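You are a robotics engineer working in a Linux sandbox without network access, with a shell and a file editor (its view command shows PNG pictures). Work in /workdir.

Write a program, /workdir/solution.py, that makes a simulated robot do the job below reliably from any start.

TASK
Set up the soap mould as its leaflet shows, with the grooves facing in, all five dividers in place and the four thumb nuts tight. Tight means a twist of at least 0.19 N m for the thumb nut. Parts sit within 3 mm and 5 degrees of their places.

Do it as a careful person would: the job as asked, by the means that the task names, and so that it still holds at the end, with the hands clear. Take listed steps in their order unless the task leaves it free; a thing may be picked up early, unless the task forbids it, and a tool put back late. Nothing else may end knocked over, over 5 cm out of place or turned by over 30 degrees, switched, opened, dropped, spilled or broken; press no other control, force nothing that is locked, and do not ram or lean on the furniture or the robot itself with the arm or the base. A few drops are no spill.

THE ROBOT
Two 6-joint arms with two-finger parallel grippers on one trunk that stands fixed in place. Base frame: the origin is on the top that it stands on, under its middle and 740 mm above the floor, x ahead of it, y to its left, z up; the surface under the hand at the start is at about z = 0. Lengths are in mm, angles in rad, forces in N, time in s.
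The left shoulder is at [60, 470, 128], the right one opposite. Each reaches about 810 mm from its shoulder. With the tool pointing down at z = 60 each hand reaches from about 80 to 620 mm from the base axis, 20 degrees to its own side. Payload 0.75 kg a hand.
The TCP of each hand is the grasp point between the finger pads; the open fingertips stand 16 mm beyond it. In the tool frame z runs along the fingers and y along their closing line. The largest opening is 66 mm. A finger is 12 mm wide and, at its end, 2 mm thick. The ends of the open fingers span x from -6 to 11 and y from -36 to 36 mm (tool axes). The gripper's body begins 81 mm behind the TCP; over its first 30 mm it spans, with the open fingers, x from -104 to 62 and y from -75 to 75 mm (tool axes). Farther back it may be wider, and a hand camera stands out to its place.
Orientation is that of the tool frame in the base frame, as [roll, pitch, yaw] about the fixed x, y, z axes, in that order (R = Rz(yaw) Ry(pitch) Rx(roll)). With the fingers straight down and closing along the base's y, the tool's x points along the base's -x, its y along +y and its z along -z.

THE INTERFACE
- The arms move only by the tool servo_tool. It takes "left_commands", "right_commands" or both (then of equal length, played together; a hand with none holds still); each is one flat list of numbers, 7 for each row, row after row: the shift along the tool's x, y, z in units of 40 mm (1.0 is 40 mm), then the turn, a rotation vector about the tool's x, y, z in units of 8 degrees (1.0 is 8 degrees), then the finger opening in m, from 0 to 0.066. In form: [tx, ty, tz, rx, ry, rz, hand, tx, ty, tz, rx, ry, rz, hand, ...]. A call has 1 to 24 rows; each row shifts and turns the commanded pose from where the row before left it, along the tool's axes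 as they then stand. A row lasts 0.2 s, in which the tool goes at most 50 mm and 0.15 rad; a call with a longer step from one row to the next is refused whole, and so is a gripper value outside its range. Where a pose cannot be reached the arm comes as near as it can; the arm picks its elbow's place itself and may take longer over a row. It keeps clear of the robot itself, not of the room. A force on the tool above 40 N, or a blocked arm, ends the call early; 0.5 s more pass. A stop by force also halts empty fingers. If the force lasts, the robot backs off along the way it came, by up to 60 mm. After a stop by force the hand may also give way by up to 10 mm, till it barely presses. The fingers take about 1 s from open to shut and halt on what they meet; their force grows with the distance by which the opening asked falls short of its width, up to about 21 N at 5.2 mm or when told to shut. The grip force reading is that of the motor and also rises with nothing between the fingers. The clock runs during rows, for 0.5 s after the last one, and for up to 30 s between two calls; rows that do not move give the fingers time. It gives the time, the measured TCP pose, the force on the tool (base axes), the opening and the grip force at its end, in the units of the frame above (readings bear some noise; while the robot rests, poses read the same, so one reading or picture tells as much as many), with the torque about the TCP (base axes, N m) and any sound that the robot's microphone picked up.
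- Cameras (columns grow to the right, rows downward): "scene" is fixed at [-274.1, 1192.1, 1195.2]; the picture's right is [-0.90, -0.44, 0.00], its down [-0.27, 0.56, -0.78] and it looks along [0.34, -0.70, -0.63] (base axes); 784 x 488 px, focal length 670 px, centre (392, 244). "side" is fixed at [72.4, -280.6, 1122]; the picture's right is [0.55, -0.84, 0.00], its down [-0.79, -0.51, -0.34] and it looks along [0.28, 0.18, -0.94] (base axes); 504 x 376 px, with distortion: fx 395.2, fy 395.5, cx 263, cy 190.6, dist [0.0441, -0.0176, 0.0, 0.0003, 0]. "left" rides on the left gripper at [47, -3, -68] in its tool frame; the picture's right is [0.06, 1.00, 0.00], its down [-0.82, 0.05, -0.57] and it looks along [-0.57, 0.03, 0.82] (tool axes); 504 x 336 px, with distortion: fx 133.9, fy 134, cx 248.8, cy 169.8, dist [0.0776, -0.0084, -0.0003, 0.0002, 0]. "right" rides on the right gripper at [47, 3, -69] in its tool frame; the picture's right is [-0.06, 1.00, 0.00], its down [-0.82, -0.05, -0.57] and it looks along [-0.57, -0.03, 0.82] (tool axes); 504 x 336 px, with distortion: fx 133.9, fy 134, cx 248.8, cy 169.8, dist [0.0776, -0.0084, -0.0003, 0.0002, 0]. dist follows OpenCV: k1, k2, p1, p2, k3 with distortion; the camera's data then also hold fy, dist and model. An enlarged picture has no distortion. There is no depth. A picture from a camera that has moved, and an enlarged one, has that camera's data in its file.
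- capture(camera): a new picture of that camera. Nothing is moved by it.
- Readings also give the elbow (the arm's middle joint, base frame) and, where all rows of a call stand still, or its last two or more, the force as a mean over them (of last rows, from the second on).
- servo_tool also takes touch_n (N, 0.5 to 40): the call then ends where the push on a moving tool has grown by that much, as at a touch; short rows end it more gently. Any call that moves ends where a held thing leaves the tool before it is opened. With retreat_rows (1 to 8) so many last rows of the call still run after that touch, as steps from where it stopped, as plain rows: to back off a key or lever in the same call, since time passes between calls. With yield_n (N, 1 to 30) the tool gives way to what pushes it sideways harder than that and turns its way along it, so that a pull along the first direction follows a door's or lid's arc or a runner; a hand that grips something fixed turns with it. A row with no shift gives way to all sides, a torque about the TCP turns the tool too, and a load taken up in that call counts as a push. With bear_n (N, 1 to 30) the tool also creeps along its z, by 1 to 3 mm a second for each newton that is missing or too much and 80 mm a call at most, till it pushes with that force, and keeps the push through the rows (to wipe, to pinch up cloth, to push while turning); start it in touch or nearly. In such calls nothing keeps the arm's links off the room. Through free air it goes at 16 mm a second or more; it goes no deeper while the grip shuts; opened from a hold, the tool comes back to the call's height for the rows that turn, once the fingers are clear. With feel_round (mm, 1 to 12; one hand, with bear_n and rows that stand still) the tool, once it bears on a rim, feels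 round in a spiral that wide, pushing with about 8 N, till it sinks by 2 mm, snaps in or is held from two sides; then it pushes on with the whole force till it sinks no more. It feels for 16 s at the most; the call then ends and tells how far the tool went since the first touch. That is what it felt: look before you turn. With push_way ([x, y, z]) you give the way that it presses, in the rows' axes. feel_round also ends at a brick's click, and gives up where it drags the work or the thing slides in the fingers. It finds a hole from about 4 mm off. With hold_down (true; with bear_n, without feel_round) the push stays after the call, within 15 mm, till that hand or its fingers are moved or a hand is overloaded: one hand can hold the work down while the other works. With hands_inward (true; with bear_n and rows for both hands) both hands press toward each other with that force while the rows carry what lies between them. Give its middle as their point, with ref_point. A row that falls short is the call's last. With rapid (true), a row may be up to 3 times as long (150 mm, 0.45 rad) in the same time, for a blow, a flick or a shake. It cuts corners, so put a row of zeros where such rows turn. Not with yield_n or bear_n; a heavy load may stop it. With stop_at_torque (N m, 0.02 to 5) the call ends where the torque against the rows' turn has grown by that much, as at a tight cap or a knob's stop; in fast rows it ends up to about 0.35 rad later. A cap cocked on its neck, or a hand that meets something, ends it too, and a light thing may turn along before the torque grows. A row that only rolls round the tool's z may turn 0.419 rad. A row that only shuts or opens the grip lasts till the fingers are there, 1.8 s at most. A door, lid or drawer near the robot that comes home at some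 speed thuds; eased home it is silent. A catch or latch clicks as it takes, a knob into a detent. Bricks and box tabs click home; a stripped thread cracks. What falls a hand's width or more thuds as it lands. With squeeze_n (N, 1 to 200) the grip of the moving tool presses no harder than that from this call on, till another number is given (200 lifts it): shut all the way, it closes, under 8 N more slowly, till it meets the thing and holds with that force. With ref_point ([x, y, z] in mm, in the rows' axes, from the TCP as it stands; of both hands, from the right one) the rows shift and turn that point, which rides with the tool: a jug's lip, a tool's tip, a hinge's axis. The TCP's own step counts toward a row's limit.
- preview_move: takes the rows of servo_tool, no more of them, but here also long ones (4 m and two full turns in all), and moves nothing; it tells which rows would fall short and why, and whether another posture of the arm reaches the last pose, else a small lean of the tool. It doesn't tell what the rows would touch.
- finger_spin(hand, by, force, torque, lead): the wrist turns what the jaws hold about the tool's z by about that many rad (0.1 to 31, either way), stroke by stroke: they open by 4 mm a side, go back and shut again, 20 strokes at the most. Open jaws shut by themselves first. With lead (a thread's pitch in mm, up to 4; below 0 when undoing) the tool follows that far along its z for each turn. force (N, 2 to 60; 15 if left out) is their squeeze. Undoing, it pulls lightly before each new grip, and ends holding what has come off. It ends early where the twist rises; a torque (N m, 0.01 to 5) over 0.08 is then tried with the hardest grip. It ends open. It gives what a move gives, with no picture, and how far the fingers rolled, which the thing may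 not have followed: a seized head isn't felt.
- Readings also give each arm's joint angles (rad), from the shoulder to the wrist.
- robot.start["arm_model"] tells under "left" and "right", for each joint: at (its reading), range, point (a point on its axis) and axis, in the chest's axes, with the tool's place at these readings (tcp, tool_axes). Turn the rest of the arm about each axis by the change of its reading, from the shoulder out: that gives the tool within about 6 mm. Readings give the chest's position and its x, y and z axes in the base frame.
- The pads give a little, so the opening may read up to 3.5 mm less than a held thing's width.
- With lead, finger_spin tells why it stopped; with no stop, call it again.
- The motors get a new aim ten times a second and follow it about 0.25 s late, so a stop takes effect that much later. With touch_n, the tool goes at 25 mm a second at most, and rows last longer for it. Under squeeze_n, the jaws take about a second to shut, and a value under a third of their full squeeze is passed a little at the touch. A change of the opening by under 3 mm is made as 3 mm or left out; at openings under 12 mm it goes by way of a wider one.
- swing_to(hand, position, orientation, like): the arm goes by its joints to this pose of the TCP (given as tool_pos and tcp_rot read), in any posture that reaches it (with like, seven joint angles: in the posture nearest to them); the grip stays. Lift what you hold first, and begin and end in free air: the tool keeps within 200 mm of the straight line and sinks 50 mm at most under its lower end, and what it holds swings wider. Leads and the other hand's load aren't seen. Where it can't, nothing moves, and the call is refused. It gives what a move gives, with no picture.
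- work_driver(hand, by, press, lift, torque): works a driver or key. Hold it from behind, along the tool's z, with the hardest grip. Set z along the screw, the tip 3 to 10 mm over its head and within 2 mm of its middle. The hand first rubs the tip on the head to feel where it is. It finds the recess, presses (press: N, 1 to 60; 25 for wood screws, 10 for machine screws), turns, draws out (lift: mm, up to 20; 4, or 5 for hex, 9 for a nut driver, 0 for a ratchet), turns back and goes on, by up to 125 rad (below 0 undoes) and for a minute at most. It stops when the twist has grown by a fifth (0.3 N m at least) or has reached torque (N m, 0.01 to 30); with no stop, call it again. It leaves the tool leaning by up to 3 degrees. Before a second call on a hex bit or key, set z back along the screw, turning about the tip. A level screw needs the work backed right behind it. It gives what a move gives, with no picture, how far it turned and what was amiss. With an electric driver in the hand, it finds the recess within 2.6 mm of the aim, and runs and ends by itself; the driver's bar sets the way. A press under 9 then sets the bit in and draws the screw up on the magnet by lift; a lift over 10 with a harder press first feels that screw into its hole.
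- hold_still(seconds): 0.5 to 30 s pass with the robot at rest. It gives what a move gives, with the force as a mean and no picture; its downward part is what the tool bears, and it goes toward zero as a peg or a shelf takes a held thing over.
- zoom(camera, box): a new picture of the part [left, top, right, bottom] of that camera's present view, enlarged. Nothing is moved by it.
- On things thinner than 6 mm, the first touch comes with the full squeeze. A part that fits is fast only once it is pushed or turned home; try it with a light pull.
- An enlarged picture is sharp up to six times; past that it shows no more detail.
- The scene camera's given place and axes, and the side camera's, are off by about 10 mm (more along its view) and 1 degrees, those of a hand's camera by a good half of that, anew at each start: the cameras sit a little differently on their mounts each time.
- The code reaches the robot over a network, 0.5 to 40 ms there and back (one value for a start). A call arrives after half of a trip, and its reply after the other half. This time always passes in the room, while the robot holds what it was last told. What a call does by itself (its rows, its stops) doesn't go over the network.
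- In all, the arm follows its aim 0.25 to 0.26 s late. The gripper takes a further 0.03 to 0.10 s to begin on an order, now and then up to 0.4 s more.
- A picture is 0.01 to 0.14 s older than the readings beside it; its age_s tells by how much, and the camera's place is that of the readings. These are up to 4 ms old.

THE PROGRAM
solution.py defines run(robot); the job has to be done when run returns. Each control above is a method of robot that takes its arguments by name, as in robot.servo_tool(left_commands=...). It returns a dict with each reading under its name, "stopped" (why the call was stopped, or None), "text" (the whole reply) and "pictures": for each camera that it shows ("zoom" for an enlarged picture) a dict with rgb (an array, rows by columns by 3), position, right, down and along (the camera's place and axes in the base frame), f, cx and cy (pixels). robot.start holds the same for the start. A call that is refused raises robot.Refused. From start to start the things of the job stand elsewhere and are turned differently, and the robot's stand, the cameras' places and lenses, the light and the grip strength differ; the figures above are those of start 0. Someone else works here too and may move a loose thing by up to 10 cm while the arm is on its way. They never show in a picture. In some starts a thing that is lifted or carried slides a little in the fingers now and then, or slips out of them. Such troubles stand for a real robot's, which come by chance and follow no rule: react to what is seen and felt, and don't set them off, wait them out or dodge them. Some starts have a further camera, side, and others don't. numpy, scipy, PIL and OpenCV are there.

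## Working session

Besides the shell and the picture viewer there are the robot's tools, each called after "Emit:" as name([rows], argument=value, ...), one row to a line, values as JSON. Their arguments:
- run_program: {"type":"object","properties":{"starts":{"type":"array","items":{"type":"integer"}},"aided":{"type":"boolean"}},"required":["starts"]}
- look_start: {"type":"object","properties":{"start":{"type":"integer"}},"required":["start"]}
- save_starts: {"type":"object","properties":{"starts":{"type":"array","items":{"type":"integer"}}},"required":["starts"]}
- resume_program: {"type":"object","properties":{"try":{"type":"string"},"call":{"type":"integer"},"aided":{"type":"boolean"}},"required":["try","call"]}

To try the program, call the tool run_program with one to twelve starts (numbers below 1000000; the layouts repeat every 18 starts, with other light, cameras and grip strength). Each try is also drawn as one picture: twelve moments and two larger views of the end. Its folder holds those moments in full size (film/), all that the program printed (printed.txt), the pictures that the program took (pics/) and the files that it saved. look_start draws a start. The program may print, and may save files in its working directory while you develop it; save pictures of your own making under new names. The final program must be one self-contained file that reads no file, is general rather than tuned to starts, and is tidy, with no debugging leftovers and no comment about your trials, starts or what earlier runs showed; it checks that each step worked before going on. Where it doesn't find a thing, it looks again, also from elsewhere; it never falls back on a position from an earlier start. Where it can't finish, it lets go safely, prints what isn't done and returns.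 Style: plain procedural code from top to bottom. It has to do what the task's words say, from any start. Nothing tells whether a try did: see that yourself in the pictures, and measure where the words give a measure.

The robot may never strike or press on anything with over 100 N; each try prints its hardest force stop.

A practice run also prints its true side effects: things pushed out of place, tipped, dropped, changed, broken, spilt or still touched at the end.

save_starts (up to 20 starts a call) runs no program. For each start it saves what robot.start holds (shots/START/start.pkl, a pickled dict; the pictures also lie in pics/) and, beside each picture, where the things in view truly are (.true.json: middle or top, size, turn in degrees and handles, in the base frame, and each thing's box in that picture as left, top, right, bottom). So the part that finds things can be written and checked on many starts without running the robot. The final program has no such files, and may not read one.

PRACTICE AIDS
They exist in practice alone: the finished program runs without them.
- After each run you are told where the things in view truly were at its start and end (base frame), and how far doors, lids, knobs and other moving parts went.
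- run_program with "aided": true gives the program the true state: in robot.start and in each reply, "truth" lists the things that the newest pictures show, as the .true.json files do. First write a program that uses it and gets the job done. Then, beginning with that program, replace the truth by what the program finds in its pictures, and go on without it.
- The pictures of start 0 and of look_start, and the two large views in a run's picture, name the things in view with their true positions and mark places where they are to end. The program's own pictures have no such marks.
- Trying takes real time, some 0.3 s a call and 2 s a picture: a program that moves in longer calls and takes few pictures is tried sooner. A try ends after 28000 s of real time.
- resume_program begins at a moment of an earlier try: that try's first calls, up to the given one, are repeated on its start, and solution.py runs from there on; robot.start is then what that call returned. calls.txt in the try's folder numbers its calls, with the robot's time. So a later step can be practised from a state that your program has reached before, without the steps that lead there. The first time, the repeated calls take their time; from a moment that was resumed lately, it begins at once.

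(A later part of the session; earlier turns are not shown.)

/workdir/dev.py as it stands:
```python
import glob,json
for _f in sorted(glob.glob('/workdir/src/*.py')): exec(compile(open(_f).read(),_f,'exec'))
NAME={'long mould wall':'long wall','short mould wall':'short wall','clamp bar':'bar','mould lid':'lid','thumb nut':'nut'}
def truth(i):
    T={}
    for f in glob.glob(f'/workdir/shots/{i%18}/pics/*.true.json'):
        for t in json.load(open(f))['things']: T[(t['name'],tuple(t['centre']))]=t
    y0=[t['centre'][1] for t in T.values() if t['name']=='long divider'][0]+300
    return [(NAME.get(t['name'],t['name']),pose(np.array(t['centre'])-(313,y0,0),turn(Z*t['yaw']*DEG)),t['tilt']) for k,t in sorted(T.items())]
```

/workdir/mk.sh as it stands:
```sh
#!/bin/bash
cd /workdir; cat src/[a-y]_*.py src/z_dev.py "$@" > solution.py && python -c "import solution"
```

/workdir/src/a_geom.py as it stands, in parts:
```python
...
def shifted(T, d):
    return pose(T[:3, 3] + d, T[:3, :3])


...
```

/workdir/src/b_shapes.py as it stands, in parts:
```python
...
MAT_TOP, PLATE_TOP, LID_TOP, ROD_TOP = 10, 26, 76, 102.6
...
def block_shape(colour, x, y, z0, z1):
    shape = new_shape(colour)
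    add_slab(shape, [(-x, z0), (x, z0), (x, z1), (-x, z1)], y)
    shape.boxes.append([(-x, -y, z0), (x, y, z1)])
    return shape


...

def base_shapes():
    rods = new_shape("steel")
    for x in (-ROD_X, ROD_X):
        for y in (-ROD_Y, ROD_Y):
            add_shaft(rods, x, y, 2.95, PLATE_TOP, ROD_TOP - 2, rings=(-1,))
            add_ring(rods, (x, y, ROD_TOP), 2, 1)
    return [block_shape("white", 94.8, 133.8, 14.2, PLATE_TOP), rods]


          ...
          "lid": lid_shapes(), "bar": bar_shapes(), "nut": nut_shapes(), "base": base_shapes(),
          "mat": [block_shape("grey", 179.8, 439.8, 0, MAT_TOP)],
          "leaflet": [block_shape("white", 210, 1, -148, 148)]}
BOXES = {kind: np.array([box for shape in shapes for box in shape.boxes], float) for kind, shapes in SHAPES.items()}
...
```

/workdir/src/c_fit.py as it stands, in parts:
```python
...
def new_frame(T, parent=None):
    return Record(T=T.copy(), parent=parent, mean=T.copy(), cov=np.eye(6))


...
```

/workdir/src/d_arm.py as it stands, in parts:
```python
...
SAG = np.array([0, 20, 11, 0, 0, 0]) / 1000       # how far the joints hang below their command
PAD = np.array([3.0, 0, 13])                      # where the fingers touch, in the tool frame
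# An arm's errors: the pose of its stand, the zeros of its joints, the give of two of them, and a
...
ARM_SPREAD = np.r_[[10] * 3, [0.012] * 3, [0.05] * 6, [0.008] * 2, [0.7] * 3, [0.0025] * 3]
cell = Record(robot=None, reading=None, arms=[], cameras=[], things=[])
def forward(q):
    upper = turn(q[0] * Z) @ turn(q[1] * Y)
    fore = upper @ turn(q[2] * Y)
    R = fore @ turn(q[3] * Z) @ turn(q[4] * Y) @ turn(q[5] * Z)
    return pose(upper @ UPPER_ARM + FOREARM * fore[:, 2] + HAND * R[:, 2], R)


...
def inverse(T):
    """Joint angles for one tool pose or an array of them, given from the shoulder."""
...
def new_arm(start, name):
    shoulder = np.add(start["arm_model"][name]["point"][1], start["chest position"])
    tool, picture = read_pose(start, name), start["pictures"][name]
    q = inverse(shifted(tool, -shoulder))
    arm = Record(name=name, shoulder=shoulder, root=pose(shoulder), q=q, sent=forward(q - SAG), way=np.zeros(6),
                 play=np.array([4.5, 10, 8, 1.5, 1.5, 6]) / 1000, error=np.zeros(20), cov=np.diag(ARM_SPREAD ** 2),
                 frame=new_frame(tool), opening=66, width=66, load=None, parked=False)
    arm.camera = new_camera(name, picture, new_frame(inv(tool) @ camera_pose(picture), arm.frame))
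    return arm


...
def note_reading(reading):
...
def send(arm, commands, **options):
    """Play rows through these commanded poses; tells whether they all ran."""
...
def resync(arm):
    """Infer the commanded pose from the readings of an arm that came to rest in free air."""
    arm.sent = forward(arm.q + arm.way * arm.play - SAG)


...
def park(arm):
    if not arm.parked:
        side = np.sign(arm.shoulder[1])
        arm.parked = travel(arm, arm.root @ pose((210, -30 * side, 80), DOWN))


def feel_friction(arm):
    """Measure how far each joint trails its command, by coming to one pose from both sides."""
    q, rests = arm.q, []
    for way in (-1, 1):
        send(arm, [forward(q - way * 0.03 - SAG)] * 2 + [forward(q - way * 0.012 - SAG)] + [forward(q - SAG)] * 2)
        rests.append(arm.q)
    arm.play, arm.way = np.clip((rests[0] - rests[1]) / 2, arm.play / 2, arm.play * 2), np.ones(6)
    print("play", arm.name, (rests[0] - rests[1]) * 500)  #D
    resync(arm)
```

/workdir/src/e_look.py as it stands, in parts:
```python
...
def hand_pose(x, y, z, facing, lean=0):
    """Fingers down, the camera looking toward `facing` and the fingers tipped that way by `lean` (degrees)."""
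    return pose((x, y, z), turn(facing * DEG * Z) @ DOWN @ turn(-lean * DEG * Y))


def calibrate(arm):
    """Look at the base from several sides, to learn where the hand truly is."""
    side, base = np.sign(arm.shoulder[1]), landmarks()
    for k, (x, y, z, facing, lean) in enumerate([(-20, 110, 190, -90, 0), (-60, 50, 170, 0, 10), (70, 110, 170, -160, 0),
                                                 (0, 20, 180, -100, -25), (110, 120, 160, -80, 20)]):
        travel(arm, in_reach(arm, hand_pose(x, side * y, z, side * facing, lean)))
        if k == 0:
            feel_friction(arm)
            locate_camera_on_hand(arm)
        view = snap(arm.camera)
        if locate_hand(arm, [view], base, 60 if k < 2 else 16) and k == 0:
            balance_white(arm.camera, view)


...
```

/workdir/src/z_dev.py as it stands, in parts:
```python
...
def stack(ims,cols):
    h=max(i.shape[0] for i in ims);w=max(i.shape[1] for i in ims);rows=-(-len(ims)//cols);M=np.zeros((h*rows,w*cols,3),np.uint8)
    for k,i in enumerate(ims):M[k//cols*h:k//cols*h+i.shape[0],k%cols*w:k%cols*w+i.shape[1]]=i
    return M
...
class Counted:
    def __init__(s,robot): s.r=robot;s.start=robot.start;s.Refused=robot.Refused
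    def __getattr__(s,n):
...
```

View /workdir/v/a.png

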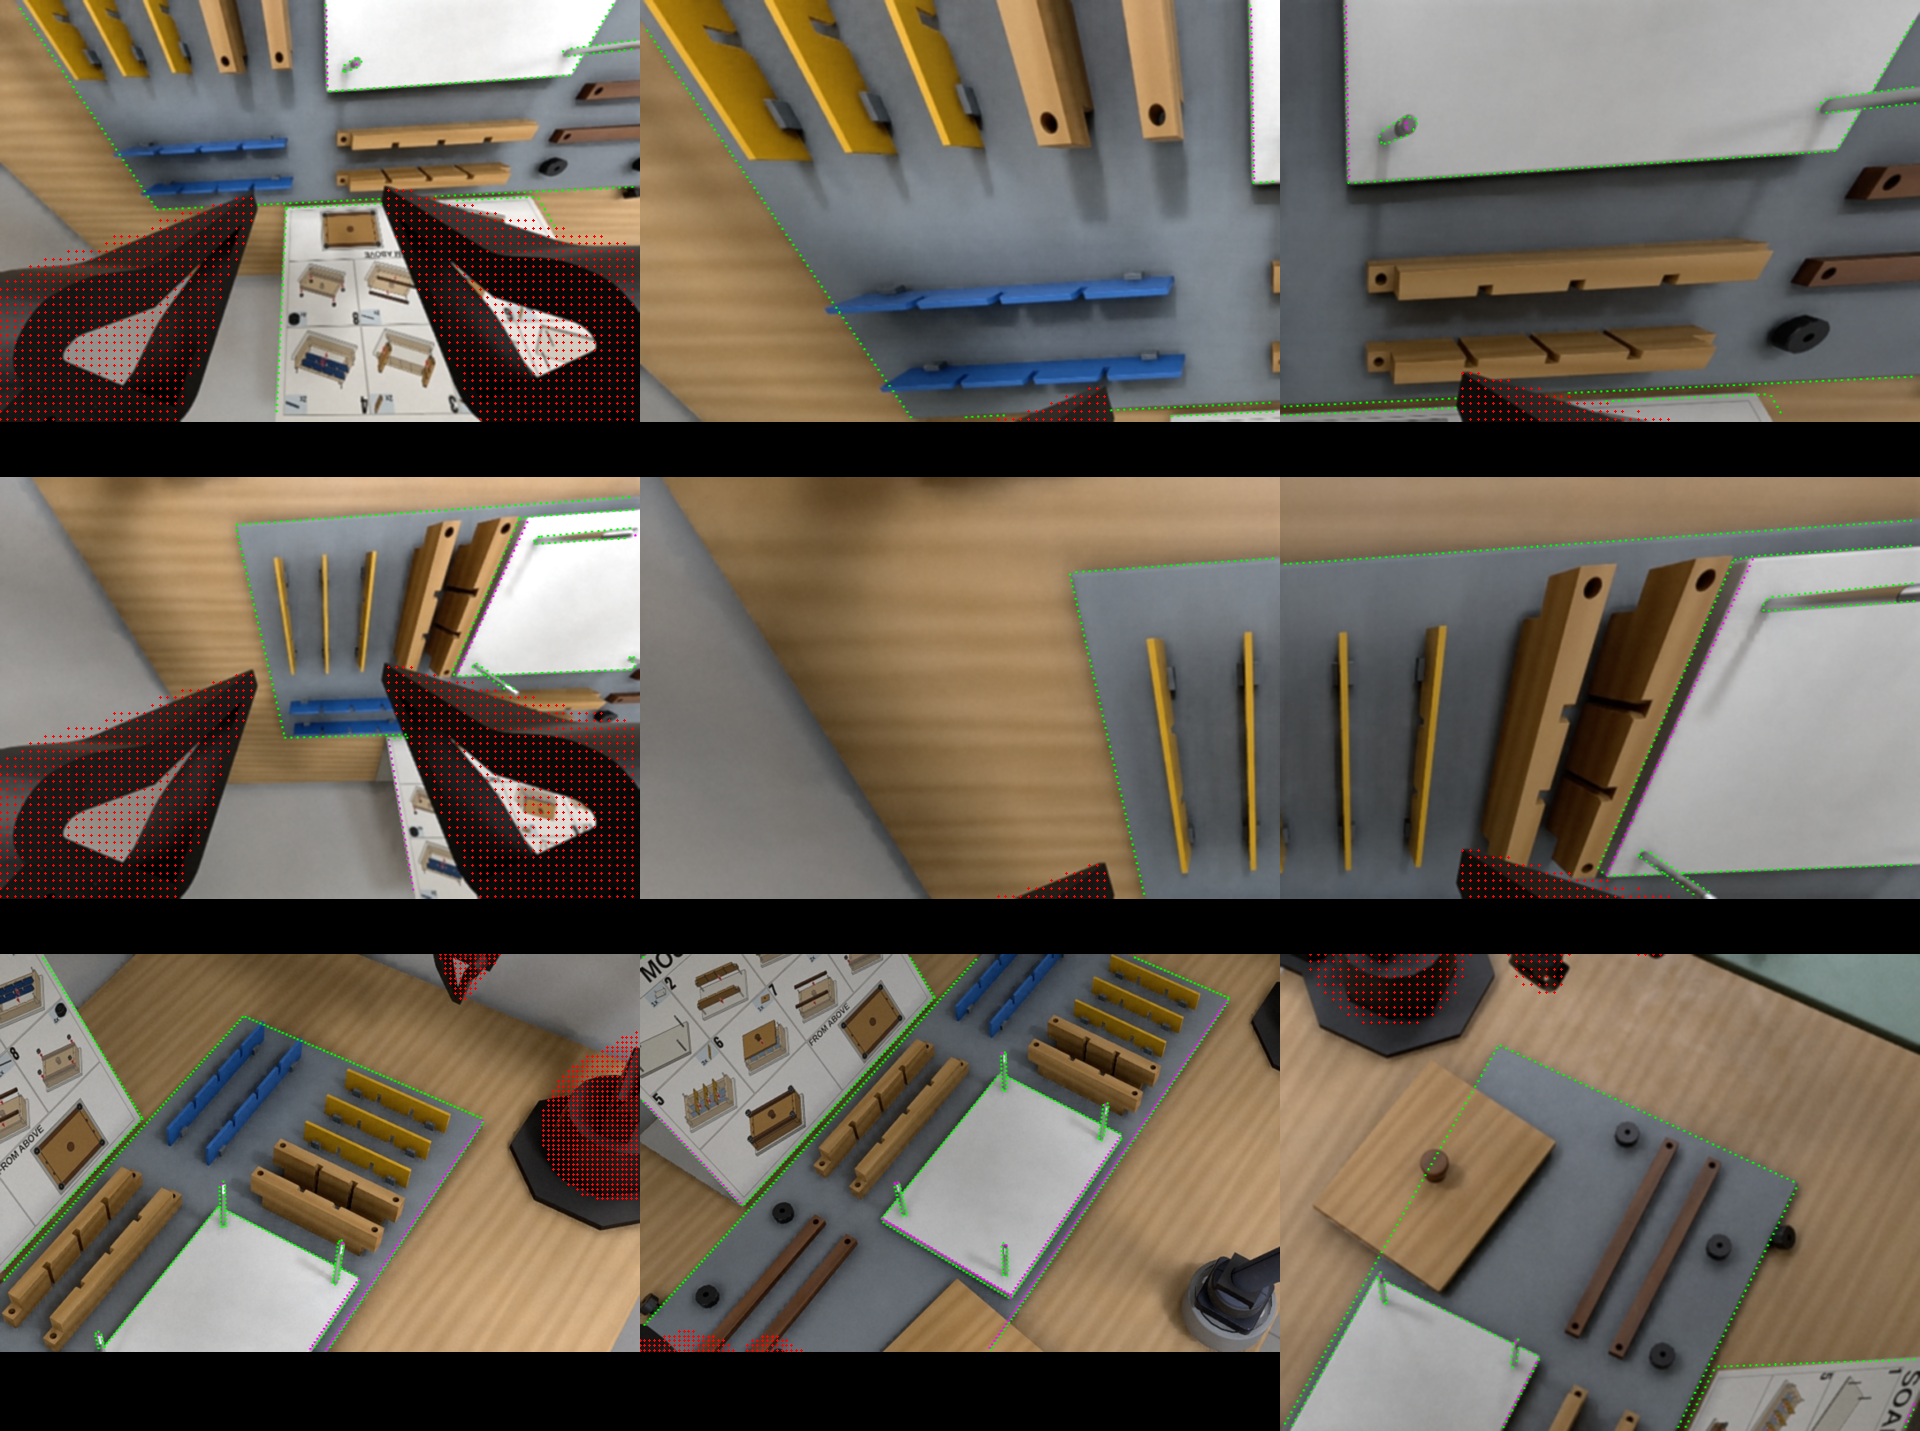

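```bash
cd /workdir && python - <<'E'
s=open('src/b_shapes.py').read()
s=s.replace('''def base_shapes():''','''def mat_shapes():
    shape = block_shape("grey", 180, 440, MAT_TOP - 0.2, MAT_TOP)
    shape.boxes.append([(-180, -440, 0), (180, 440, MAT_TOP)])
    return [shape]


def base_shapes():''').replace('''          "mat": [block_shape("grey", 179.8, 439.8, 0, MAT_TOP)],
          "leaflet"''','''          "mat": mat_shapes(), "leaflet"''')
open('src/b_shapes.py','w').write(s)
s=open('src/z_dev.py').read()
s=s.replace("    def __init__(s,robot): s.r=robot;","    def __init__(s,robot): sys.stdout=open('log.txt','w',buffering=1);s.r=robot;")
open('src/z_dev.py','w').write(s)
E
cat > x2.py <<'E'
def run(robot):
    robot=Counted(robot);start=robot.start
    cell.robot,cell.things=robot,[]
    cell.arms=[new_arm(start,name) for name in("left","right")]
    note_reading(start);L=[];rng=np.random.default_rng(0)
    for arm in cell.arms: park(arm)
    for arm in cell.arms:
        s=np.sign(arm.shoulder[1]);T=hand_pose(330,s*70,170,-s*90)
        note_reading(robot.swing_to(hand=arm.name,position=T[:3,3].tolist(),orientation=Rotation.from_matrix(T[:3,:3]).as_euler('xyz').tolist()))
        arm.sent=shifted(T,-arm.shoulder);q0=inverse(arm.sent);qc=q0.copy()
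        for k in range(50):
            qc=q0+.6*(qc-q0)+rng.normal(size=6)*np.array([8,16,12,6,6,10])/1000*(1 if k<35 else .4);before=arm.q
            send(arm,[forward(qc)]*2);L.append((arm.name,qc,before,arm.q))
        park(arm)
    pickle.dump(L,open('fr.pkl','wb'))
E
./mk.sh x2.py
```

```text
(no output)
```

Emit:
run_program(starts=[1], aided=true)

```text
start 1: the program ran to its end; ended at 118 s after 106 calls; force stops 0; side effects: none; picture: runs/009_start1/film.png
truly, at the start (base frame, mm): long mould wall middle [460.0, -5.0, 30.0], turned -90.0 degrees; short mould wall middle [303.0, -183.0, 35.0], turned -180.0 degrees; long divider middle [460.0, -305.0, 26.0], turned -90.0 degrees; clamp bar middle [425.0, 290.0, 16.0], turned -90.0 degrees; long mould wall middle [518.0, -5.0, 30.0], turned 90.0 degrees; short mould wall middle [303.0, -233.0, 35.0], turned 0.0 degrees; long divider middle [518.0, -305.0, 26.0], turned -90.0 degrees; clamp bar middle [475.0, 290.0, 16.0], turned -90.0 degrees; short divider middle [310.0, -295.0, 26.0], turned 0.0 degrees; short divider middle [310.0, -347.0, 26.0], turned 0.0 degrees; short divider middle [310.0, -399.0, 26.0], turned 0.0 degrees; mould lid middle [218.0, 261.0, 32.0], turned 81.0 degrees; thumb nut middle [379.0, 396.0, 18.0], turned -141.0 degrees; thumb nut middle [575.0, 368.0, 11.0], turned -16.0 degrees; thumb nut middle [520.0, 323.0, 18.0], turned 71.0 degrees; thumb nut middle [518.0, 188.0, 18.0], turned -109.0 degrees
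truly, at the end (base frame, mm): long mould wall middle [460.0, -5.0, 30.0], turned -90.0 degrees; short mould wall middle [303.0, -183.0, 35.0], turned -180.0 degrees; long divider middle [460.0, -305.0, 26.0], turned -90.0 degrees; clamp bar middle [425.0, 290.0, 16.0], turned -90.0 degrees; long mould wall middle [518.0, -5.0, 30.0], turned 90.0 degrees; short mould wall middle [303.0, -233.0, 35.0], turned 0.0 degrees; long divider middle [518.0, -305.0, 26.0], turned -90.0 degrees; clamp bar middle [475.0, 290.0, 16.0], turned -90.0 degrees; short divider middle [310.0, -295.0, 26.0], turned 0.0 degrees; short divider middle [310.0, -347.0, 26.0], turned 0.0 degrees; short divider middle [310.0, -399.0, 26.0], turned 0.0 degrees; mould lid middle [218.0, 261.0, 32.0], turned 81.0 degrees; thumb nut middle [379.0, 396.0, 18.0], turned -141.0 degrees; thumb nut middle [575.0, 368.0, 11.0], turned -16.0 degrees; thumb nut middle [520.0, 323.0, 18.0], turned 71.0 degrees; thumb nut middle [518.0, 188.0, 18.0], turned -109.0 degrees
```

```bash
cd /workdir && cat > t1.py <<'E'
from dev import *
L=pickle.load(open(sorted(glob.glob('runs/*/fr.pkl'))[-1],'rb'));ims=[]
for h in('left','right'):
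    qc,b,a=[np.array([l[k] for l in L if l[0]==h])*1000 for k in(1,2,3)]
    for j in range(6):
        im=np.full((300,300,3),255,np.uint8);cv2.line(im,(150,0),(150,300),(0,0,0));cv2.line(im,(0,150),(300,150),(0,0,0));cv2.line(im,(0,300),(300,0),(200,200,200))
        for g in range(-40,41,10):cv2.line(im,(0,150+g*3),(300,150+g*3),(230,230,230))
        for k in range(len(a)): cv2.circle(im,(int(150+3*(b[k,j]-qc[k,j])),int(150-3*(a[k,j]-qc[k,j]))),2,(0,0,255) if k<35 else (255,0,0),-1)
        cv2.putText(im,f'{h} q{j+1}',(5,15),0,.5,(0,0,0));ims.append(im)
cv2.imwrite('v/a.png',stack(ims,6))
E
python t1.py
```

```text
(no output)
```

View /workdir/v/a.png

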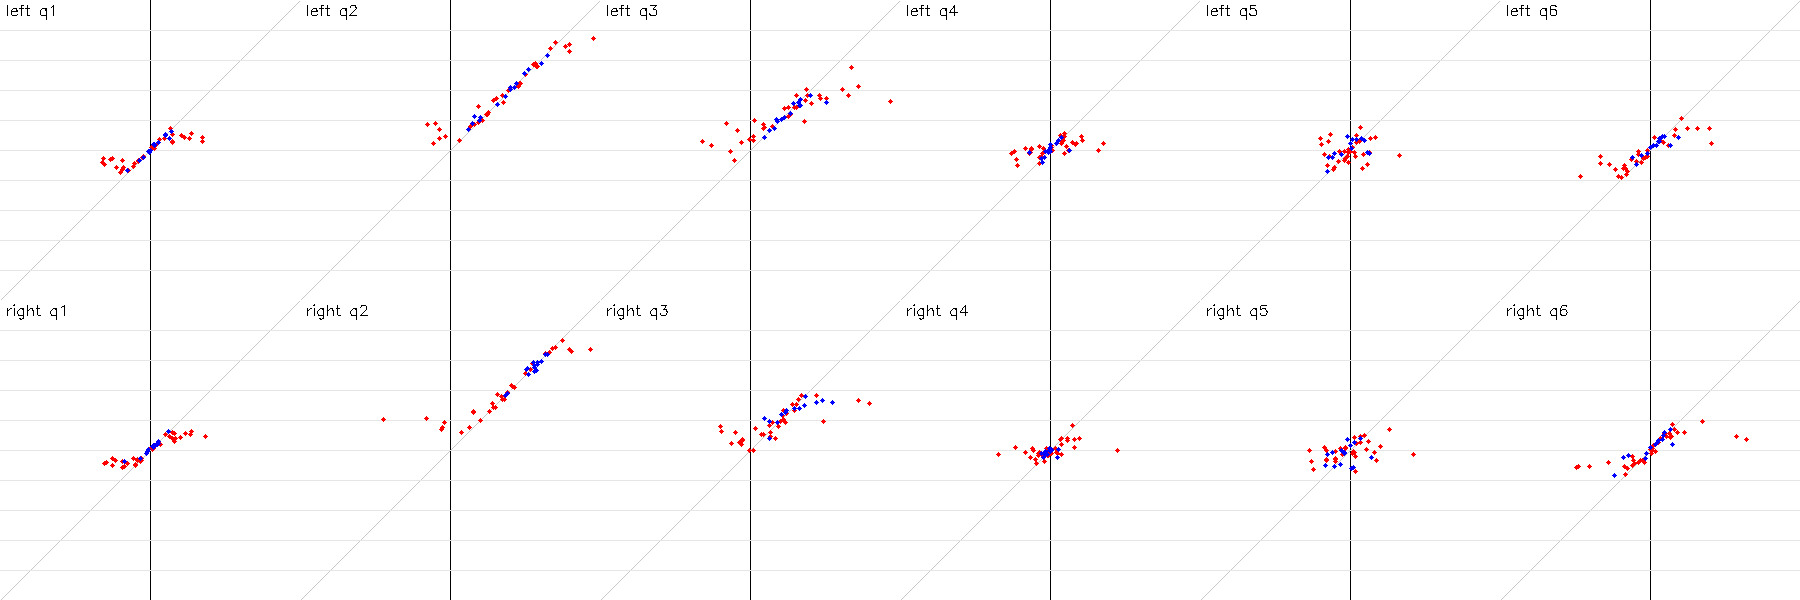

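```bash
cd /workdir && python - <<'E'
s=open('src/d_arm.py').read()
s=s[:s.index('def feel_friction')].rstrip()+'\n\n'
s=s.replace('''                 play=np.array([4.5, 10, 8, 1.5, 1.5, 6]) / 1000, error=np.zeros(20), cov=np.diag(ARM_SPREAD ** 2),
                 frame=new_frame(tool), opening=66, width=66, load=None, parked=False)''','''                 error=np.zeros(20), cov=np.diag(ARM_SPREAD ** 2), frame=new_frame(tool), opening=66, width=66,
                 load=None, parked=False)''').replace('arm.play','PLAY')
s=s.replace('PAD = np','PLAY = np.array([4.5, 12, 7.5, 2, 2, 6]) / 1000   # how far friction makes them trail it\nPAD = np')
open('src/d_arm.py','w').write(s)
s=open('src/e_look.py').read()
s=s.replace("            feel_friction(arm)\n","")
open('src/e_look.py','w').write(s)
E
./mk.sh x1.py; rm -rf runs/007* runs/008*; df -h . | tail -1
```

```text
/dev/vda        252G  1.9G   80G   3% /
```

Emit:
run_program(starts=[0,1,2,3,4,5,6,7,8], aided=true)

```text
start 0: the program ran to its end; ended at 103 s after 78 calls; force stops 0; side effects: none; picture: runs/010_start0/film.png
truly, at the start (base frame, mm): long mould wall middle [460.0, -105.0, 30.0], turned -90.0 degrees; short mould wall middle [226.0, -274.0, 35.0], turned -174.0 degrees; long divider middle [460.0, -405.0, 26.0], turned -90.0 degrees; clamp bar middle [441.0, 156.0, 16.0], turned -87.0 degrees; long mould wall middle [518.0, -105.0, 30.0], turned 90.0 degrees; short mould wall middle [236.0, -576.0, 8.0], turned -175.0 degrees; long divider middle [518.0, -405.0, 26.0], turned -90.0 degrees; clamp bar middle [379.0, 307.0, 16.0], turned 89.0 degrees; short divider middle [310.0, -395.0, 26.0], turned 0.0 degrees; short divider middle [310.0, -447.0, 26.0], turned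 0.0 degrees; short divider middle [310.0, -499.0, 26.0], turned 0.0 degrees; mould lid middle [260.0, 225.0, 32.0], turned 88.0 degrees; thumb nut middle [519.0, 295.0, 18.0], turned 31.0 degrees; thumb nut middle [308.0, 71.0, 18.0], turned -155.0 degrees; thumb nut middle [233.0, 78.0, 18.0], turned -133.0 degrees; thumb nut middle [518.0, 54.0, 18.0], turned 85.0 degrees
truly, at the end (base frame, mm): long mould wall middle [460.0, -105.0, 30.0], turned -90.0 degrees; short mould wall middle [226.0, -274.0, 35.0], turned -174.0 degrees; long divider middle [460.0, -405.0, 26.0], turned -90.0 degrees; clamp bar middle [441.0, 156.0, 16.0], turned -87.0 degrees; long mould wall middle [518.0, -105.0, 30.0], turned 90.0 degrees; short mould wall middle [236.0, -576.0, 8.0], turned -175.0 degrees; long divider middle [518.0, -405.0, 26.0], turned -90.0 degrees; clamp bar middle [379.0, 307.0, 16.0], turned 89.0 degrees; short divider middle [310.0, -395.0, 26.0], turned 0.0 degrees; short divider middle [310.0, -447.0, 26.0], turned 0.0 degrees; short divider middle [310.0, -499.0, 26.0], turned 0.0 degrees; mould lid middle [260.0, 225.0, 32.0], turned 88.0 degrees; thumb nut middle [519.0, 295.0, 18.0], turned 31.0 degrees; thumb nut middle [308.0, 71.0, 18.0], turned -155.0 degrees; thumb nut middle [233.0, 78.0, 18.0], turned -133.0 degrees; thumb nut middle [518.0, 54.0, 18.0], turned 85.0 degrees

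start 1: the program ran to its end; ended at 105 s after 78 calls; force stops 0; side effects: none; picture: runs/010_start1/film.png
truly, at the start (base frame, mm): long mould wall middle [460.0, -5.0, 30.0], turned -90.0 degrees; short mould wall middle [303.0, -183.0, 35.0], turned -180.0 degrees; long divider middle [460.0, -305.0, 26.0], turned -90.0 degrees; clamp bar middle [425.0, 290.0, 16.0], turned -90.0 degrees; long mould wall middle [518.0, -5.0, 30.0], turned 90.0 degrees; short mould wall middle [303.0, -233.0, 35.0], turned 0.0 degrees; long divider middle [518.0, -305.0, 26.0], turned -90.0 degrees; clamp bar middle [475.0, 290.0, 16.0], turned -90.0 degrees; short divider middle [310.0, -295.0, 26.0], turned 0.0 degrees; short divider middle [310.0, -347.0, 26.0], turned 0.0 degrees; short divider middle [310.0, -399.0, 26.0], turned 0.0 degrees; mould lid middle [218.0, 261.0, 32.0], turned 81.0 degrees; thumb nut middle [379.0, 396.0, 18.0], turned -141.0 degrees; thumb nut middle [575.0, 368.0, 11.0], turned -16.0 degrees; thumb nut middle [520.0, 323.0, 18.0], turned 71.0 degrees; thumb nut middle [518.0, 188.0, 18.0], turned -109.0 degrees
truly, at the end (base frame, mm): long mould wall middle [460.0, -5.0, 30.0], turned -90.0 degrees; short mould wall middle [303.0, -183.0, 35.0], turned -180.0 degrees; long divider middle [460.0, -305.0, 26.0], turned -90.0 degrees; clamp bar middle [425.0, 290.0, 16.0], turned -90.0 degrees; long mould wall middle [518.0, -5.0, 30.0], turned 90.0 degrees; short mould wall middle [303.0, -233.0, 35.0], turned 0.0 degrees; long divider middle [518.0, -305.0, 26.0], turned -90.0 degrees; clamp bar middle [475.0, 290.0, 16.0], turned -90.0 degrees; short divider middle [310.0, -295.0, 26.0], turned 0.0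 degrees; short divider middle [310.0, -347.0, 26.0], turned 0.0 degrees; short divider middle [310.0, -399.0, 26.0], turned 0.0 degrees; mould lid middle [218.0, 261.0, 32.0], turned 81.0 degrees; thumb nut middle [379.0, 396.0, 18.0], turned -141.0 degrees; thumb nut middle [575.0, 368.0, 11.0], turned -16.0 degrees; thumb nut middle [520.0, 323.0, 18.0], turned 71.0 degrees; thumb nut middle [518.0, 188.0, 18.0], turned -109.0 degrees

start 2: the program ran to its end; ended at 103 s after 78 calls; force stops 0; side effects: none; picture: runs/010_start2/film.png
truly, at the start (base frame, mm): long mould wall middle [460.0, -5.0, 30.0], turned -90.0 degrees; short mould wall middle [303.0, -183.0, 35.0], turned -180.0 degrees; long divider middle [460.0, -305.0, 26.0], turned -90.0 degrees; clamp bar middle [395.0, 409.0, 16.0], turned 91.0 degrees; long mould wall middle [508.0, -34.0, 30.0], turned -91.0 degrees; short mould wall middle [241.0, -237.0, 35.0], turned -166.0 degrees; long divider middle [518.0, -305.0, 26.0], turned -90.0 degrees; clamp bar middle [475.0, 290.0, 16.0], turned -90.0 degrees; short divider middle [310.0, -295.0, 26.0], turned 0.0 degrees; short divider middle [310.0, -347.0, 26.0], turned 0.0 degrees; short divider middle [310.0, -399.0, 26.0], turned 0.0 degrees; mould lid middle [212.0, 275.0, 32.0], turned -66.0 degrees; thumb nut middle [522.0, 313.0, 18.0], turned 75.0 degrees; thumb nut middle [576.0, 390.0, 10.0], turned 161.0 degrees; thumb nut middle [578.0, 262.0, 13.0], turned -91.0 degrees; thumb nut middle [544.0, 151.0, 18.0], turned 138.0 degrees
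truly, at the end (base frame, mm): long mould wall middle [460.0, -5.0, 30.0], turned -90.0 degrees; short mould wall middle [303.0, -183.0, 35.0], turned -180.0 degrees; long divider middle [460.0, -305.0, 26.0], turned -90.0 degrees; clamp bar middle [395.0, 409.0, 16.0], turned 91.0 degrees; long mould wall middle [508.0, -34.0, 30.0], turned -91.0 degrees; short mould wall middle [241.0, -237.0, 35.0], turned -166.0 degrees; long divider middle [518.0, -305.0, 26.0], turned -90.0 degrees; clamp bar middle [475.0, 290.0, 16.0], turned -90.0 degrees; short divider middle [310.0, -295.0, 26.0], turned 0.0 degrees; short divider middle [310.0, -347.0, 26.0], turned 0.0 degrees; short divider middle [310.0, -399.0, 26.0], turned 0.0 degrees; mould lid middle [212.0, 275.0, 32.0], turned -66.0 degrees; thumb nut middle [522.0, 313.0, 18.0], turned 75.0 degrees; thumb nut middle [576.0, 390.0, 10.0], turned 161.0 degrees; thumb nut middle [578.0, 262.0, 13.0], turned -91.0 degrees; thumb nut middle [544.0, 151.0, 18.0], turned 138.0 degrees

start 3: the program ran to its end; ended at 100 s after 78 calls; force stops 0; side effects: none; picture: runs/010_start3/film.png
truly, at the start (base frame, mm): long mould wall middle [460.0, -5.0, 30.0], turned -90.0 degrees; short mould wall middle [319.0, -183.0, 35.0], turned 176.0 degrees; long divider middle [460.0, -305.0, 26.0], turned -90.0 degrees; clamp bar middle [248.0, 194.0, 16.0], turned -159.0 degrees; long mould wall middle [518.0, -5.0, 30.0], turned 90.0 degrees; short mould wall middle [345.0, -479.0, 13.0], turned -7.0 degrees; long divider middle [518.0, -305.0, 26.0], turned -90.0 degrees; clamp bar middle [461.0, 293.0, 16.0], turned -90.0 degrees; short divider middle [310.0, -295.0, 26.0], turned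 0.0 degrees; short divider middle [310.0, -347.0, 26.0], turned 0.0 degrees; short divider middle [310.0, -399.0, 26.0], turned 0.0 degrees; mould lid middle [288.0, 367.0, 32.0], turned -180.0 degrees; thumb nut middle [530.0, 380.0, 18.0], turned -90.0 degrees; thumb nut middle [550.0, 318.0, 18.0], turned 127.0 degrees; thumb nut middle [562.0, 445.0, 10.0], turned 163.0 degrees; thumb nut middle [545.0, 202.0, 18.0], turned -176.0 degrees
truly, at the end (base frame, mm): long mould wall middle [460.0, -5.0, 30.0], turned -90.0 degrees; short mould wall middle [319.0, -183.0, 35.0], turned 176.0 degrees; long divider middle [460.0, -305.0, 26.0], turned -90.0 degrees; clamp bar middle [248.0, 194.0, 16.0], turned -159.0 degrees; long mould wall middle [518.0, -5.0, 30.0], turned 90.0 degrees; short mould wall middle [345.0, -479.0, 13.0], turned -7.0 degrees; long divider middle [518.0, -305.0, 26.0], turned -90.0 degrees; clamp bar middle [461.0, 293.0, 16.0], turned -90.0 degrees; short divider middle [310.0, -295.0, 26.0], turned 0.0 degrees; short divider middle [310.0, -347.0, 26.0], turned 0.0 degrees; short divider middle [310.0, -399.0, 26.0], turned 0.0 degrees; mould lid middle [288.0, 367.0, 32.0], turned -180.0 degrees; thumb nut middle [530.0, 380.0, 18.0], turned -90.0 degrees; thumb nut middle [550.0, 318.0, 18.0], turned 127.0 degrees; thumb nut middle [562.0, 445.0, 10.0], turned 163.0 degrees; thumb nut middle [545.0, 202.0, 18.0], turned -176.0 degrees

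start 4: the program ran to its end; ended at 103 s after 78 calls; force stops 0; side effects: none; picture: runs/010_start4/film.png
truly, at the start (base frame, mm): long mould wall middle [460.0, -105.0, 30.0], turned -90.0 degrees; short mould wall middle [240.0, -271.0, 35.0], turned 0.0 degrees; long divider middle [460.0, -405.0, 26.0], turned -90.0 degrees; clamp bar middle [425.0, 190.0, 16.0], turned -90.0 degrees; long mould wall middle [518.0, -105.0, 30.0], turned 90.0 degrees; short mould wall middle [220.0, -318.0, 35.0], turned -1.0 degrees; long divider middle [518.0, -405.0, 26.0], turned -90.0 degrees; clamp bar middle [475.0, 190.0, 16.0], turned -90.0 degrees; short divider middle [310.0, -395.0, 26.0], turned 0.0 degrees; short divider middle [310.0, -447.0, 26.0], turned 0.0 degrees; short divider middle [310.0, -499.0, 26.0], turned 0.0 degrees; mould lid middle [227.0, 219.0, 32.0], turned 155.0 degrees; thumb nut middle [439.0, 345.0, 10.0], turned 26.0 degrees; thumb nut middle [544.0, 272.0, 18.0], turned 11.0 degrees; thumb nut middle [583.0, 179.0, 8.0], turned 46.0 degrees; thumb nut middle [525.0, 59.0, 18.0], turned 125.0 degrees
truly, at the end (base frame, mm): long mould wall middle [460.0, -105.0, 30.0], turned -90.0 degrees; short mould wall middle [240.0, -271.0, 35.0], turned 0.0 degrees; long divider middle [460.0, -405.0, 26.0], turned -90.0 degrees; clamp bar middle [425.0, 190.0, 16.0], turned -90.0 degrees; long mould wall middle [518.0, -105.0, 30.0], turned 90.0 degrees; short mould wall middle [220.0, -318.0, 35.0], turned -1.0 degrees; long divider middle [518.0, -405.0, 26.0], turned -90.0 degrees; clamp bar middle [475.0, 190.0, 16.0], turned -90.0 degrees; short divider middle [310.0, -395.0, 26.0], turned 0.0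 degrees; short divider middle [310.0, -447.0, 26.0], turned 0.0 degrees; short divider middle [310.0, -499.0, 26.0], turned 0.0 degrees; mould lid middle [227.0, 219.0, 32.0], turned 155.0 degrees; thumb nut middle [439.0, 345.0, 10.0], turned 26.0 degrees; thumb nut middle [544.0, 272.0, 18.0], turned 11.0 degrees; thumb nut middle [583.0, 179.0, 8.0], turned 46.0 degrees; thumb nut middle [525.0, 59.0, 18.0], turned 125.0 degrees

start 5: the program ran to its end; ended at 102 s after 78 calls; force stops 0; side effects: none; picture: runs/010_start5/film.png
truly, at the start (base frame, mm): long mould wall middle [460.0, -105.0, 30.0], turned -90.0 degrees; short mould wall middle [303.0, -283.0, 35.0], turned -180.0 degrees; long divider middle [460.0, -405.0, 26.0], turned -90.0 degrees; clamp bar middle [425.0, 190.0, 16.0], turned -90.0 degrees; long mould wall middle [518.0, -105.0, 30.0], turned 90.0 degrees; short mould wall middle [303.0, -333.0, 35.0], turned 0.0 degrees; long divider middle [518.0, -405.0, 26.0], turned -90.0 degrees; clamp bar middle [475.0, 190.0, 16.0], turned -90.0 degrees; short divider middle [310.0, -395.0, 26.0], turned 0.0 degrees; short divider middle [310.0, -447.0, 26.0], turned 0.0 degrees; short divider middle [310.0, -499.0, 26.0], turned 0.0 degrees; mould lid middle [253.0, 274.0, 32.0], turned 123.0 degrees; thumb nut middle [577.0, 296.0, 11.0], turned 111.0 degrees; thumb nut middle [555.0, 243.0, 18.0], turned -73.0 degrees; thumb nut middle [380.0, 93.0, 18.0], turned 170.0 degrees; thumb nut middle [542.0, 63.0, 18.0], turned 159.0 degrees
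truly, at the end (base frame, mm): long mould wall middle [460.0, -105.0, 30.0], turned -90.0 degrees; short mould wall middle [303.0, -283.0, 35.0], turned -180.0 degrees; long divider middle [460.0, -405.0, 26.0], turned -90.0 degrees; clamp bar middle [425.0, 190.0, 16.0], turned -90.0 degrees; long mould wall middle [518.0, -105.0, 30.0], turned 90.0 degrees; short mould wall middle [303.0, -333.0, 35.0], turned 0.0 degrees; long divider middle [518.0, -405.0, 26.0], turned -90.0 degrees; clamp bar middle [475.0, 190.0, 16.0], turned -90.0 degrees; short divider middle [310.0, -395.0, 26.0], turned 0.0 degrees; short divider middle [310.0, -447.0, 26.0], turned 0.0 degrees; short divider middle [310.0, -499.0, 26.0], turned 0.0 degrees; mould lid middle [253.0, 274.0, 32.0], turned 123.0 degrees; thumb nut middle [577.0, 296.0, 11.0], turned 111.0 degrees; thumb nut middle [555.0, 243.0, 18.0], turned -73.0 degrees; thumb nut middle [380.0, 93.0, 18.0], turned 170.0 degrees; thumb nut middle [542.0, 63.0, 18.0], turned 159.0 degrees

start 6: the program ran to its end; ended at 101 s after 78 calls; force stops 0; side effects: none; picture: runs/010_start6/film.png
truly, at the start (base frame, mm): long mould wall middle [460.0, -5.0, 30.0], turned -90.0 degrees; short mould wall middle [303.0, -183.0, 35.0], turned -180.0 degrees; long divider middle [460.0, -305.0, 26.0], turned -90.0 degrees; clamp bar middle [425.0, 290.0, 16.0], turned -90.0 degrees; long mould wall middle [518.0, -5.0, 30.0], turned 90.0 degrees; short mould wall middle [303.0, -233.0, 35.0], turned 0.0 degrees; long divider middle [518.0, -305.0, 26.0], turned -90.0 degrees; clamp bar middle [475.0, 290.0, 16.0], turned -90.0 degrees; short divider middle [310.0, -295.0, 26.0], turned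 0.0 degrees; short divider middle [310.0, -347.0, 26.0], turned 0.0 degrees; short divider middle [310.0, -399.0, 26.0], turned 0.0 degrees; mould lid middle [218.0, 284.0, 32.0], turned 59.0 degrees; thumb nut middle [552.0, 444.0, 12.0], turned 38.0 degrees; thumb nut middle [532.0, 387.0, 18.0], turned 136.0 degrees; thumb nut middle [546.0, 282.0, 18.0], turned 20.0 degrees; thumb nut middle [546.0, 176.0, 18.0], turned -150.0 degrees
truly, at the end (base frame, mm): long mould wall middle [460.0, -5.0, 30.0], turned -90.0 degrees; short mould wall middle [303.0, -183.0, 35.0], turned -180.0 degrees; long divider middle [460.0, -305.0, 26.0], turned -90.0 degrees; clamp bar middle [425.0, 290.0, 16.0], turned -90.0 degrees; long mould wall middle [518.0, -5.0, 30.0], turned 90.0 degrees; short mould wall middle [303.0, -233.0, 35.0], turned 0.0 degrees; long divider middle [518.0, -305.0, 26.0], turned -90.0 degrees; clamp bar middle [475.0, 290.0, 16.0], turned -90.0 degrees; short divider middle [310.0, -295.0, 26.0], turned 0.0 degrees; short divider middle [310.0, -347.0, 26.0], turned 0.0 degrees; short divider middle [310.0, -399.0, 26.0], turned 0.0 degrees; mould lid middle [218.0, 284.0, 32.0], turned 59.0 degrees; thumb nut middle [552.0, 444.0, 12.0], turned 38.0 degrees; thumb nut middle [532.0, 387.0, 18.0], turned 136.0 degrees; thumb nut middle [546.0, 282.0, 18.0], turned 20.0 degrees; thumb nut middle [546.0, 176.0, 18.0], turned -150.0 degrees

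start 7: the program ran to its end; ended at 101 s after 78 calls; force stops 0; side effects: none; picture: runs/010_start7/film.png
truly, at the start (base frame, mm): long mould wall middle [460.0, -55.0, 30.0], turned -90.0 degrees; short mould wall middle [303.0, -233.0, 35.0], turned -180.0 degrees; long divider middle [460.0, -355.0, 26.0], turned -90.0 degrees; clamp bar middle [425.0, 240.0, 16.0], turned -90.0 degrees; long mould wall middle [536.0, -43.0, 30.0], turned 88.0 degrees; short mould wall middle [303.0, -283.0, 35.0], turned 0.0 degrees; long divider middle [518.0, -355.0, 26.0], turned -90.0 degrees; clamp bar middle [475.0, 240.0, 16.0], turned -90.0 degrees; short divider middle [310.0, -345.0, 26.0], turned 0.0 degrees; short divider middle [310.0, -397.0, 26.0], turned 0.0 degrees; short divider middle [310.0, -449.0, 26.0], turned 0.0 degrees; mould lid middle [262.0, 303.0, 32.0], turned -114.0 degrees; thumb nut middle [513.0, 292.0, 18.0], turned 26.0 degrees; thumb nut middle [302.0, 138.0, 18.0], turned 157.0 degrees; thumb nut middle [557.0, 201.0, 18.0], turned 100.0 degrees; thumb nut middle [530.0, 150.0, 18.0], turned -90.0 degrees
truly, at the end (base frame, mm): long mould wall middle [460.0, -55.0, 30.0], turned -90.0 degrees; short mould wall middle [303.0, -233.0, 35.0], turned -180.0 degrees; long divider middle [460.0, -355.0, 26.0], turned -90.0 degrees; clamp bar middle [425.0, 240.0, 16.0], turned -90.0 degrees; long mould wall middle [536.0, -43.0, 30.0], turned 88.0 degrees; short mould wall middle [303.0, -283.0, 35.0], turned 0.0 degrees; long divider middle [518.0, -355.0, 26.0], turned -90.0 degrees; clamp bar middle [475.0, 240.0, 16.0], turned -90.0 degrees; short divider middle [310.0, -345.0, 26.0], turned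 0.0 degrees; short divider middle [310.0, -397.0, 26.0], turned 0.0 degrees; short divider middle [310.0, -449.0, 26.0], turned 0.0 degrees; mould lid middle [262.0, 303.0, 32.0], turned -114.0 degrees; thumb nut middle [513.0, 292.0, 18.0], turned 26.0 degrees; thumb nut middle [302.0, 138.0, 18.0], turned 157.0 degrees; thumb nut middle [557.0, 201.0, 18.0], turned 100.0 degrees; thumb nut middle [530.0, 150.0, 18.0], turned -90.0 degrees

start 8: the program ran to its end; ended at 102 s after 78 calls; force stops 0; side effects: none; picture: runs/010_start8/film.png
truly, at the start (base frame, mm): long mould wall middle [460.0, -5.0, 30.0], turned -90.0 degrees; short mould wall middle [303.0, -183.0, 35.0], turned 180.0 degrees; long divider middle [460.0, -305.0, 26.0], turned -90.0 degrees; clamp bar middle [425.0, 290.0, 16.0], turned -90.0 degrees; long mould wall middle [496.0, -15.0, 30.0], turned 89.0 degrees; short mould wall middle [342.0, -255.0, 35.0], turned 2.0 degrees; long divider middle [518.0, -305.0, 26.0], turned -90.0 degrees; clamp bar middle [475.0, 290.0, 16.0], turned -90.0 degrees; short divider middle [310.0, -295.0, 26.0], turned 0.0 degrees; short divider middle [310.0, -347.0, 26.0], turned 0.0 degrees; short divider middle [310.0, -399.0, 26.0], turned 0.0 degrees; mould lid middle [259.0, 317.0, 32.0], turned -131.0 degrees; thumb nut middle [564.0, 459.0, 8.0], turned -106.0 degrees; thumb nut middle [563.0, 316.0, 18.0], turned 3.0 degrees; thumb nut middle [530.0, 260.0, 18.0], turned -90.0 degrees; thumb nut middle [538.0, 114.0, 18.0], turned -176.0 degrees
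truly, at the end (base frame, mm): long mould wall middle [460.0, -5.0, 30.0], turned -90.0 degrees; short mould wall middle [303.0, -183.0, 35.0], turned 180.0 degrees; long divider middle [460.0, -305.0, 26.0], turned -90.0 degrees; clamp bar middle [425.0, 290.0, 16.0], turned -90.0 degrees; long mould wall middle [496.0, -15.0, 30.0], turned 89.0 degrees; short mould wall middle [342.0, -255.0, 35.0], turned 2.0 degrees; long divider middle [518.0, -305.0, 26.0], turned -90.0 degrees; clamp bar middle [475.0, 290.0, 16.0], turned -90.0 degrees; short divider middle [310.0, -295.0, 26.0], turned 0.0 degrees; short divider middle [310.0, -347.0, 26.0], turned 0.0 degrees; short divider middle [310.0, -399.0, 26.0], turned 0.0 degrees; mould lid middle [259.0, 317.0, 32.0], turned -131.0 degrees; thumb nut middle [564.0, 459.0, 8.0], turned -106.0 degrees; thumb nut middle [563.0, 316.0, 18.0], turned 3.0 degrees; thumb nut middle [530.0, 260.0, 18.0], turned -90.0 degrees; thumb nut middle [538.0, 114.0, 18.0], turned -176.0 degrees
```

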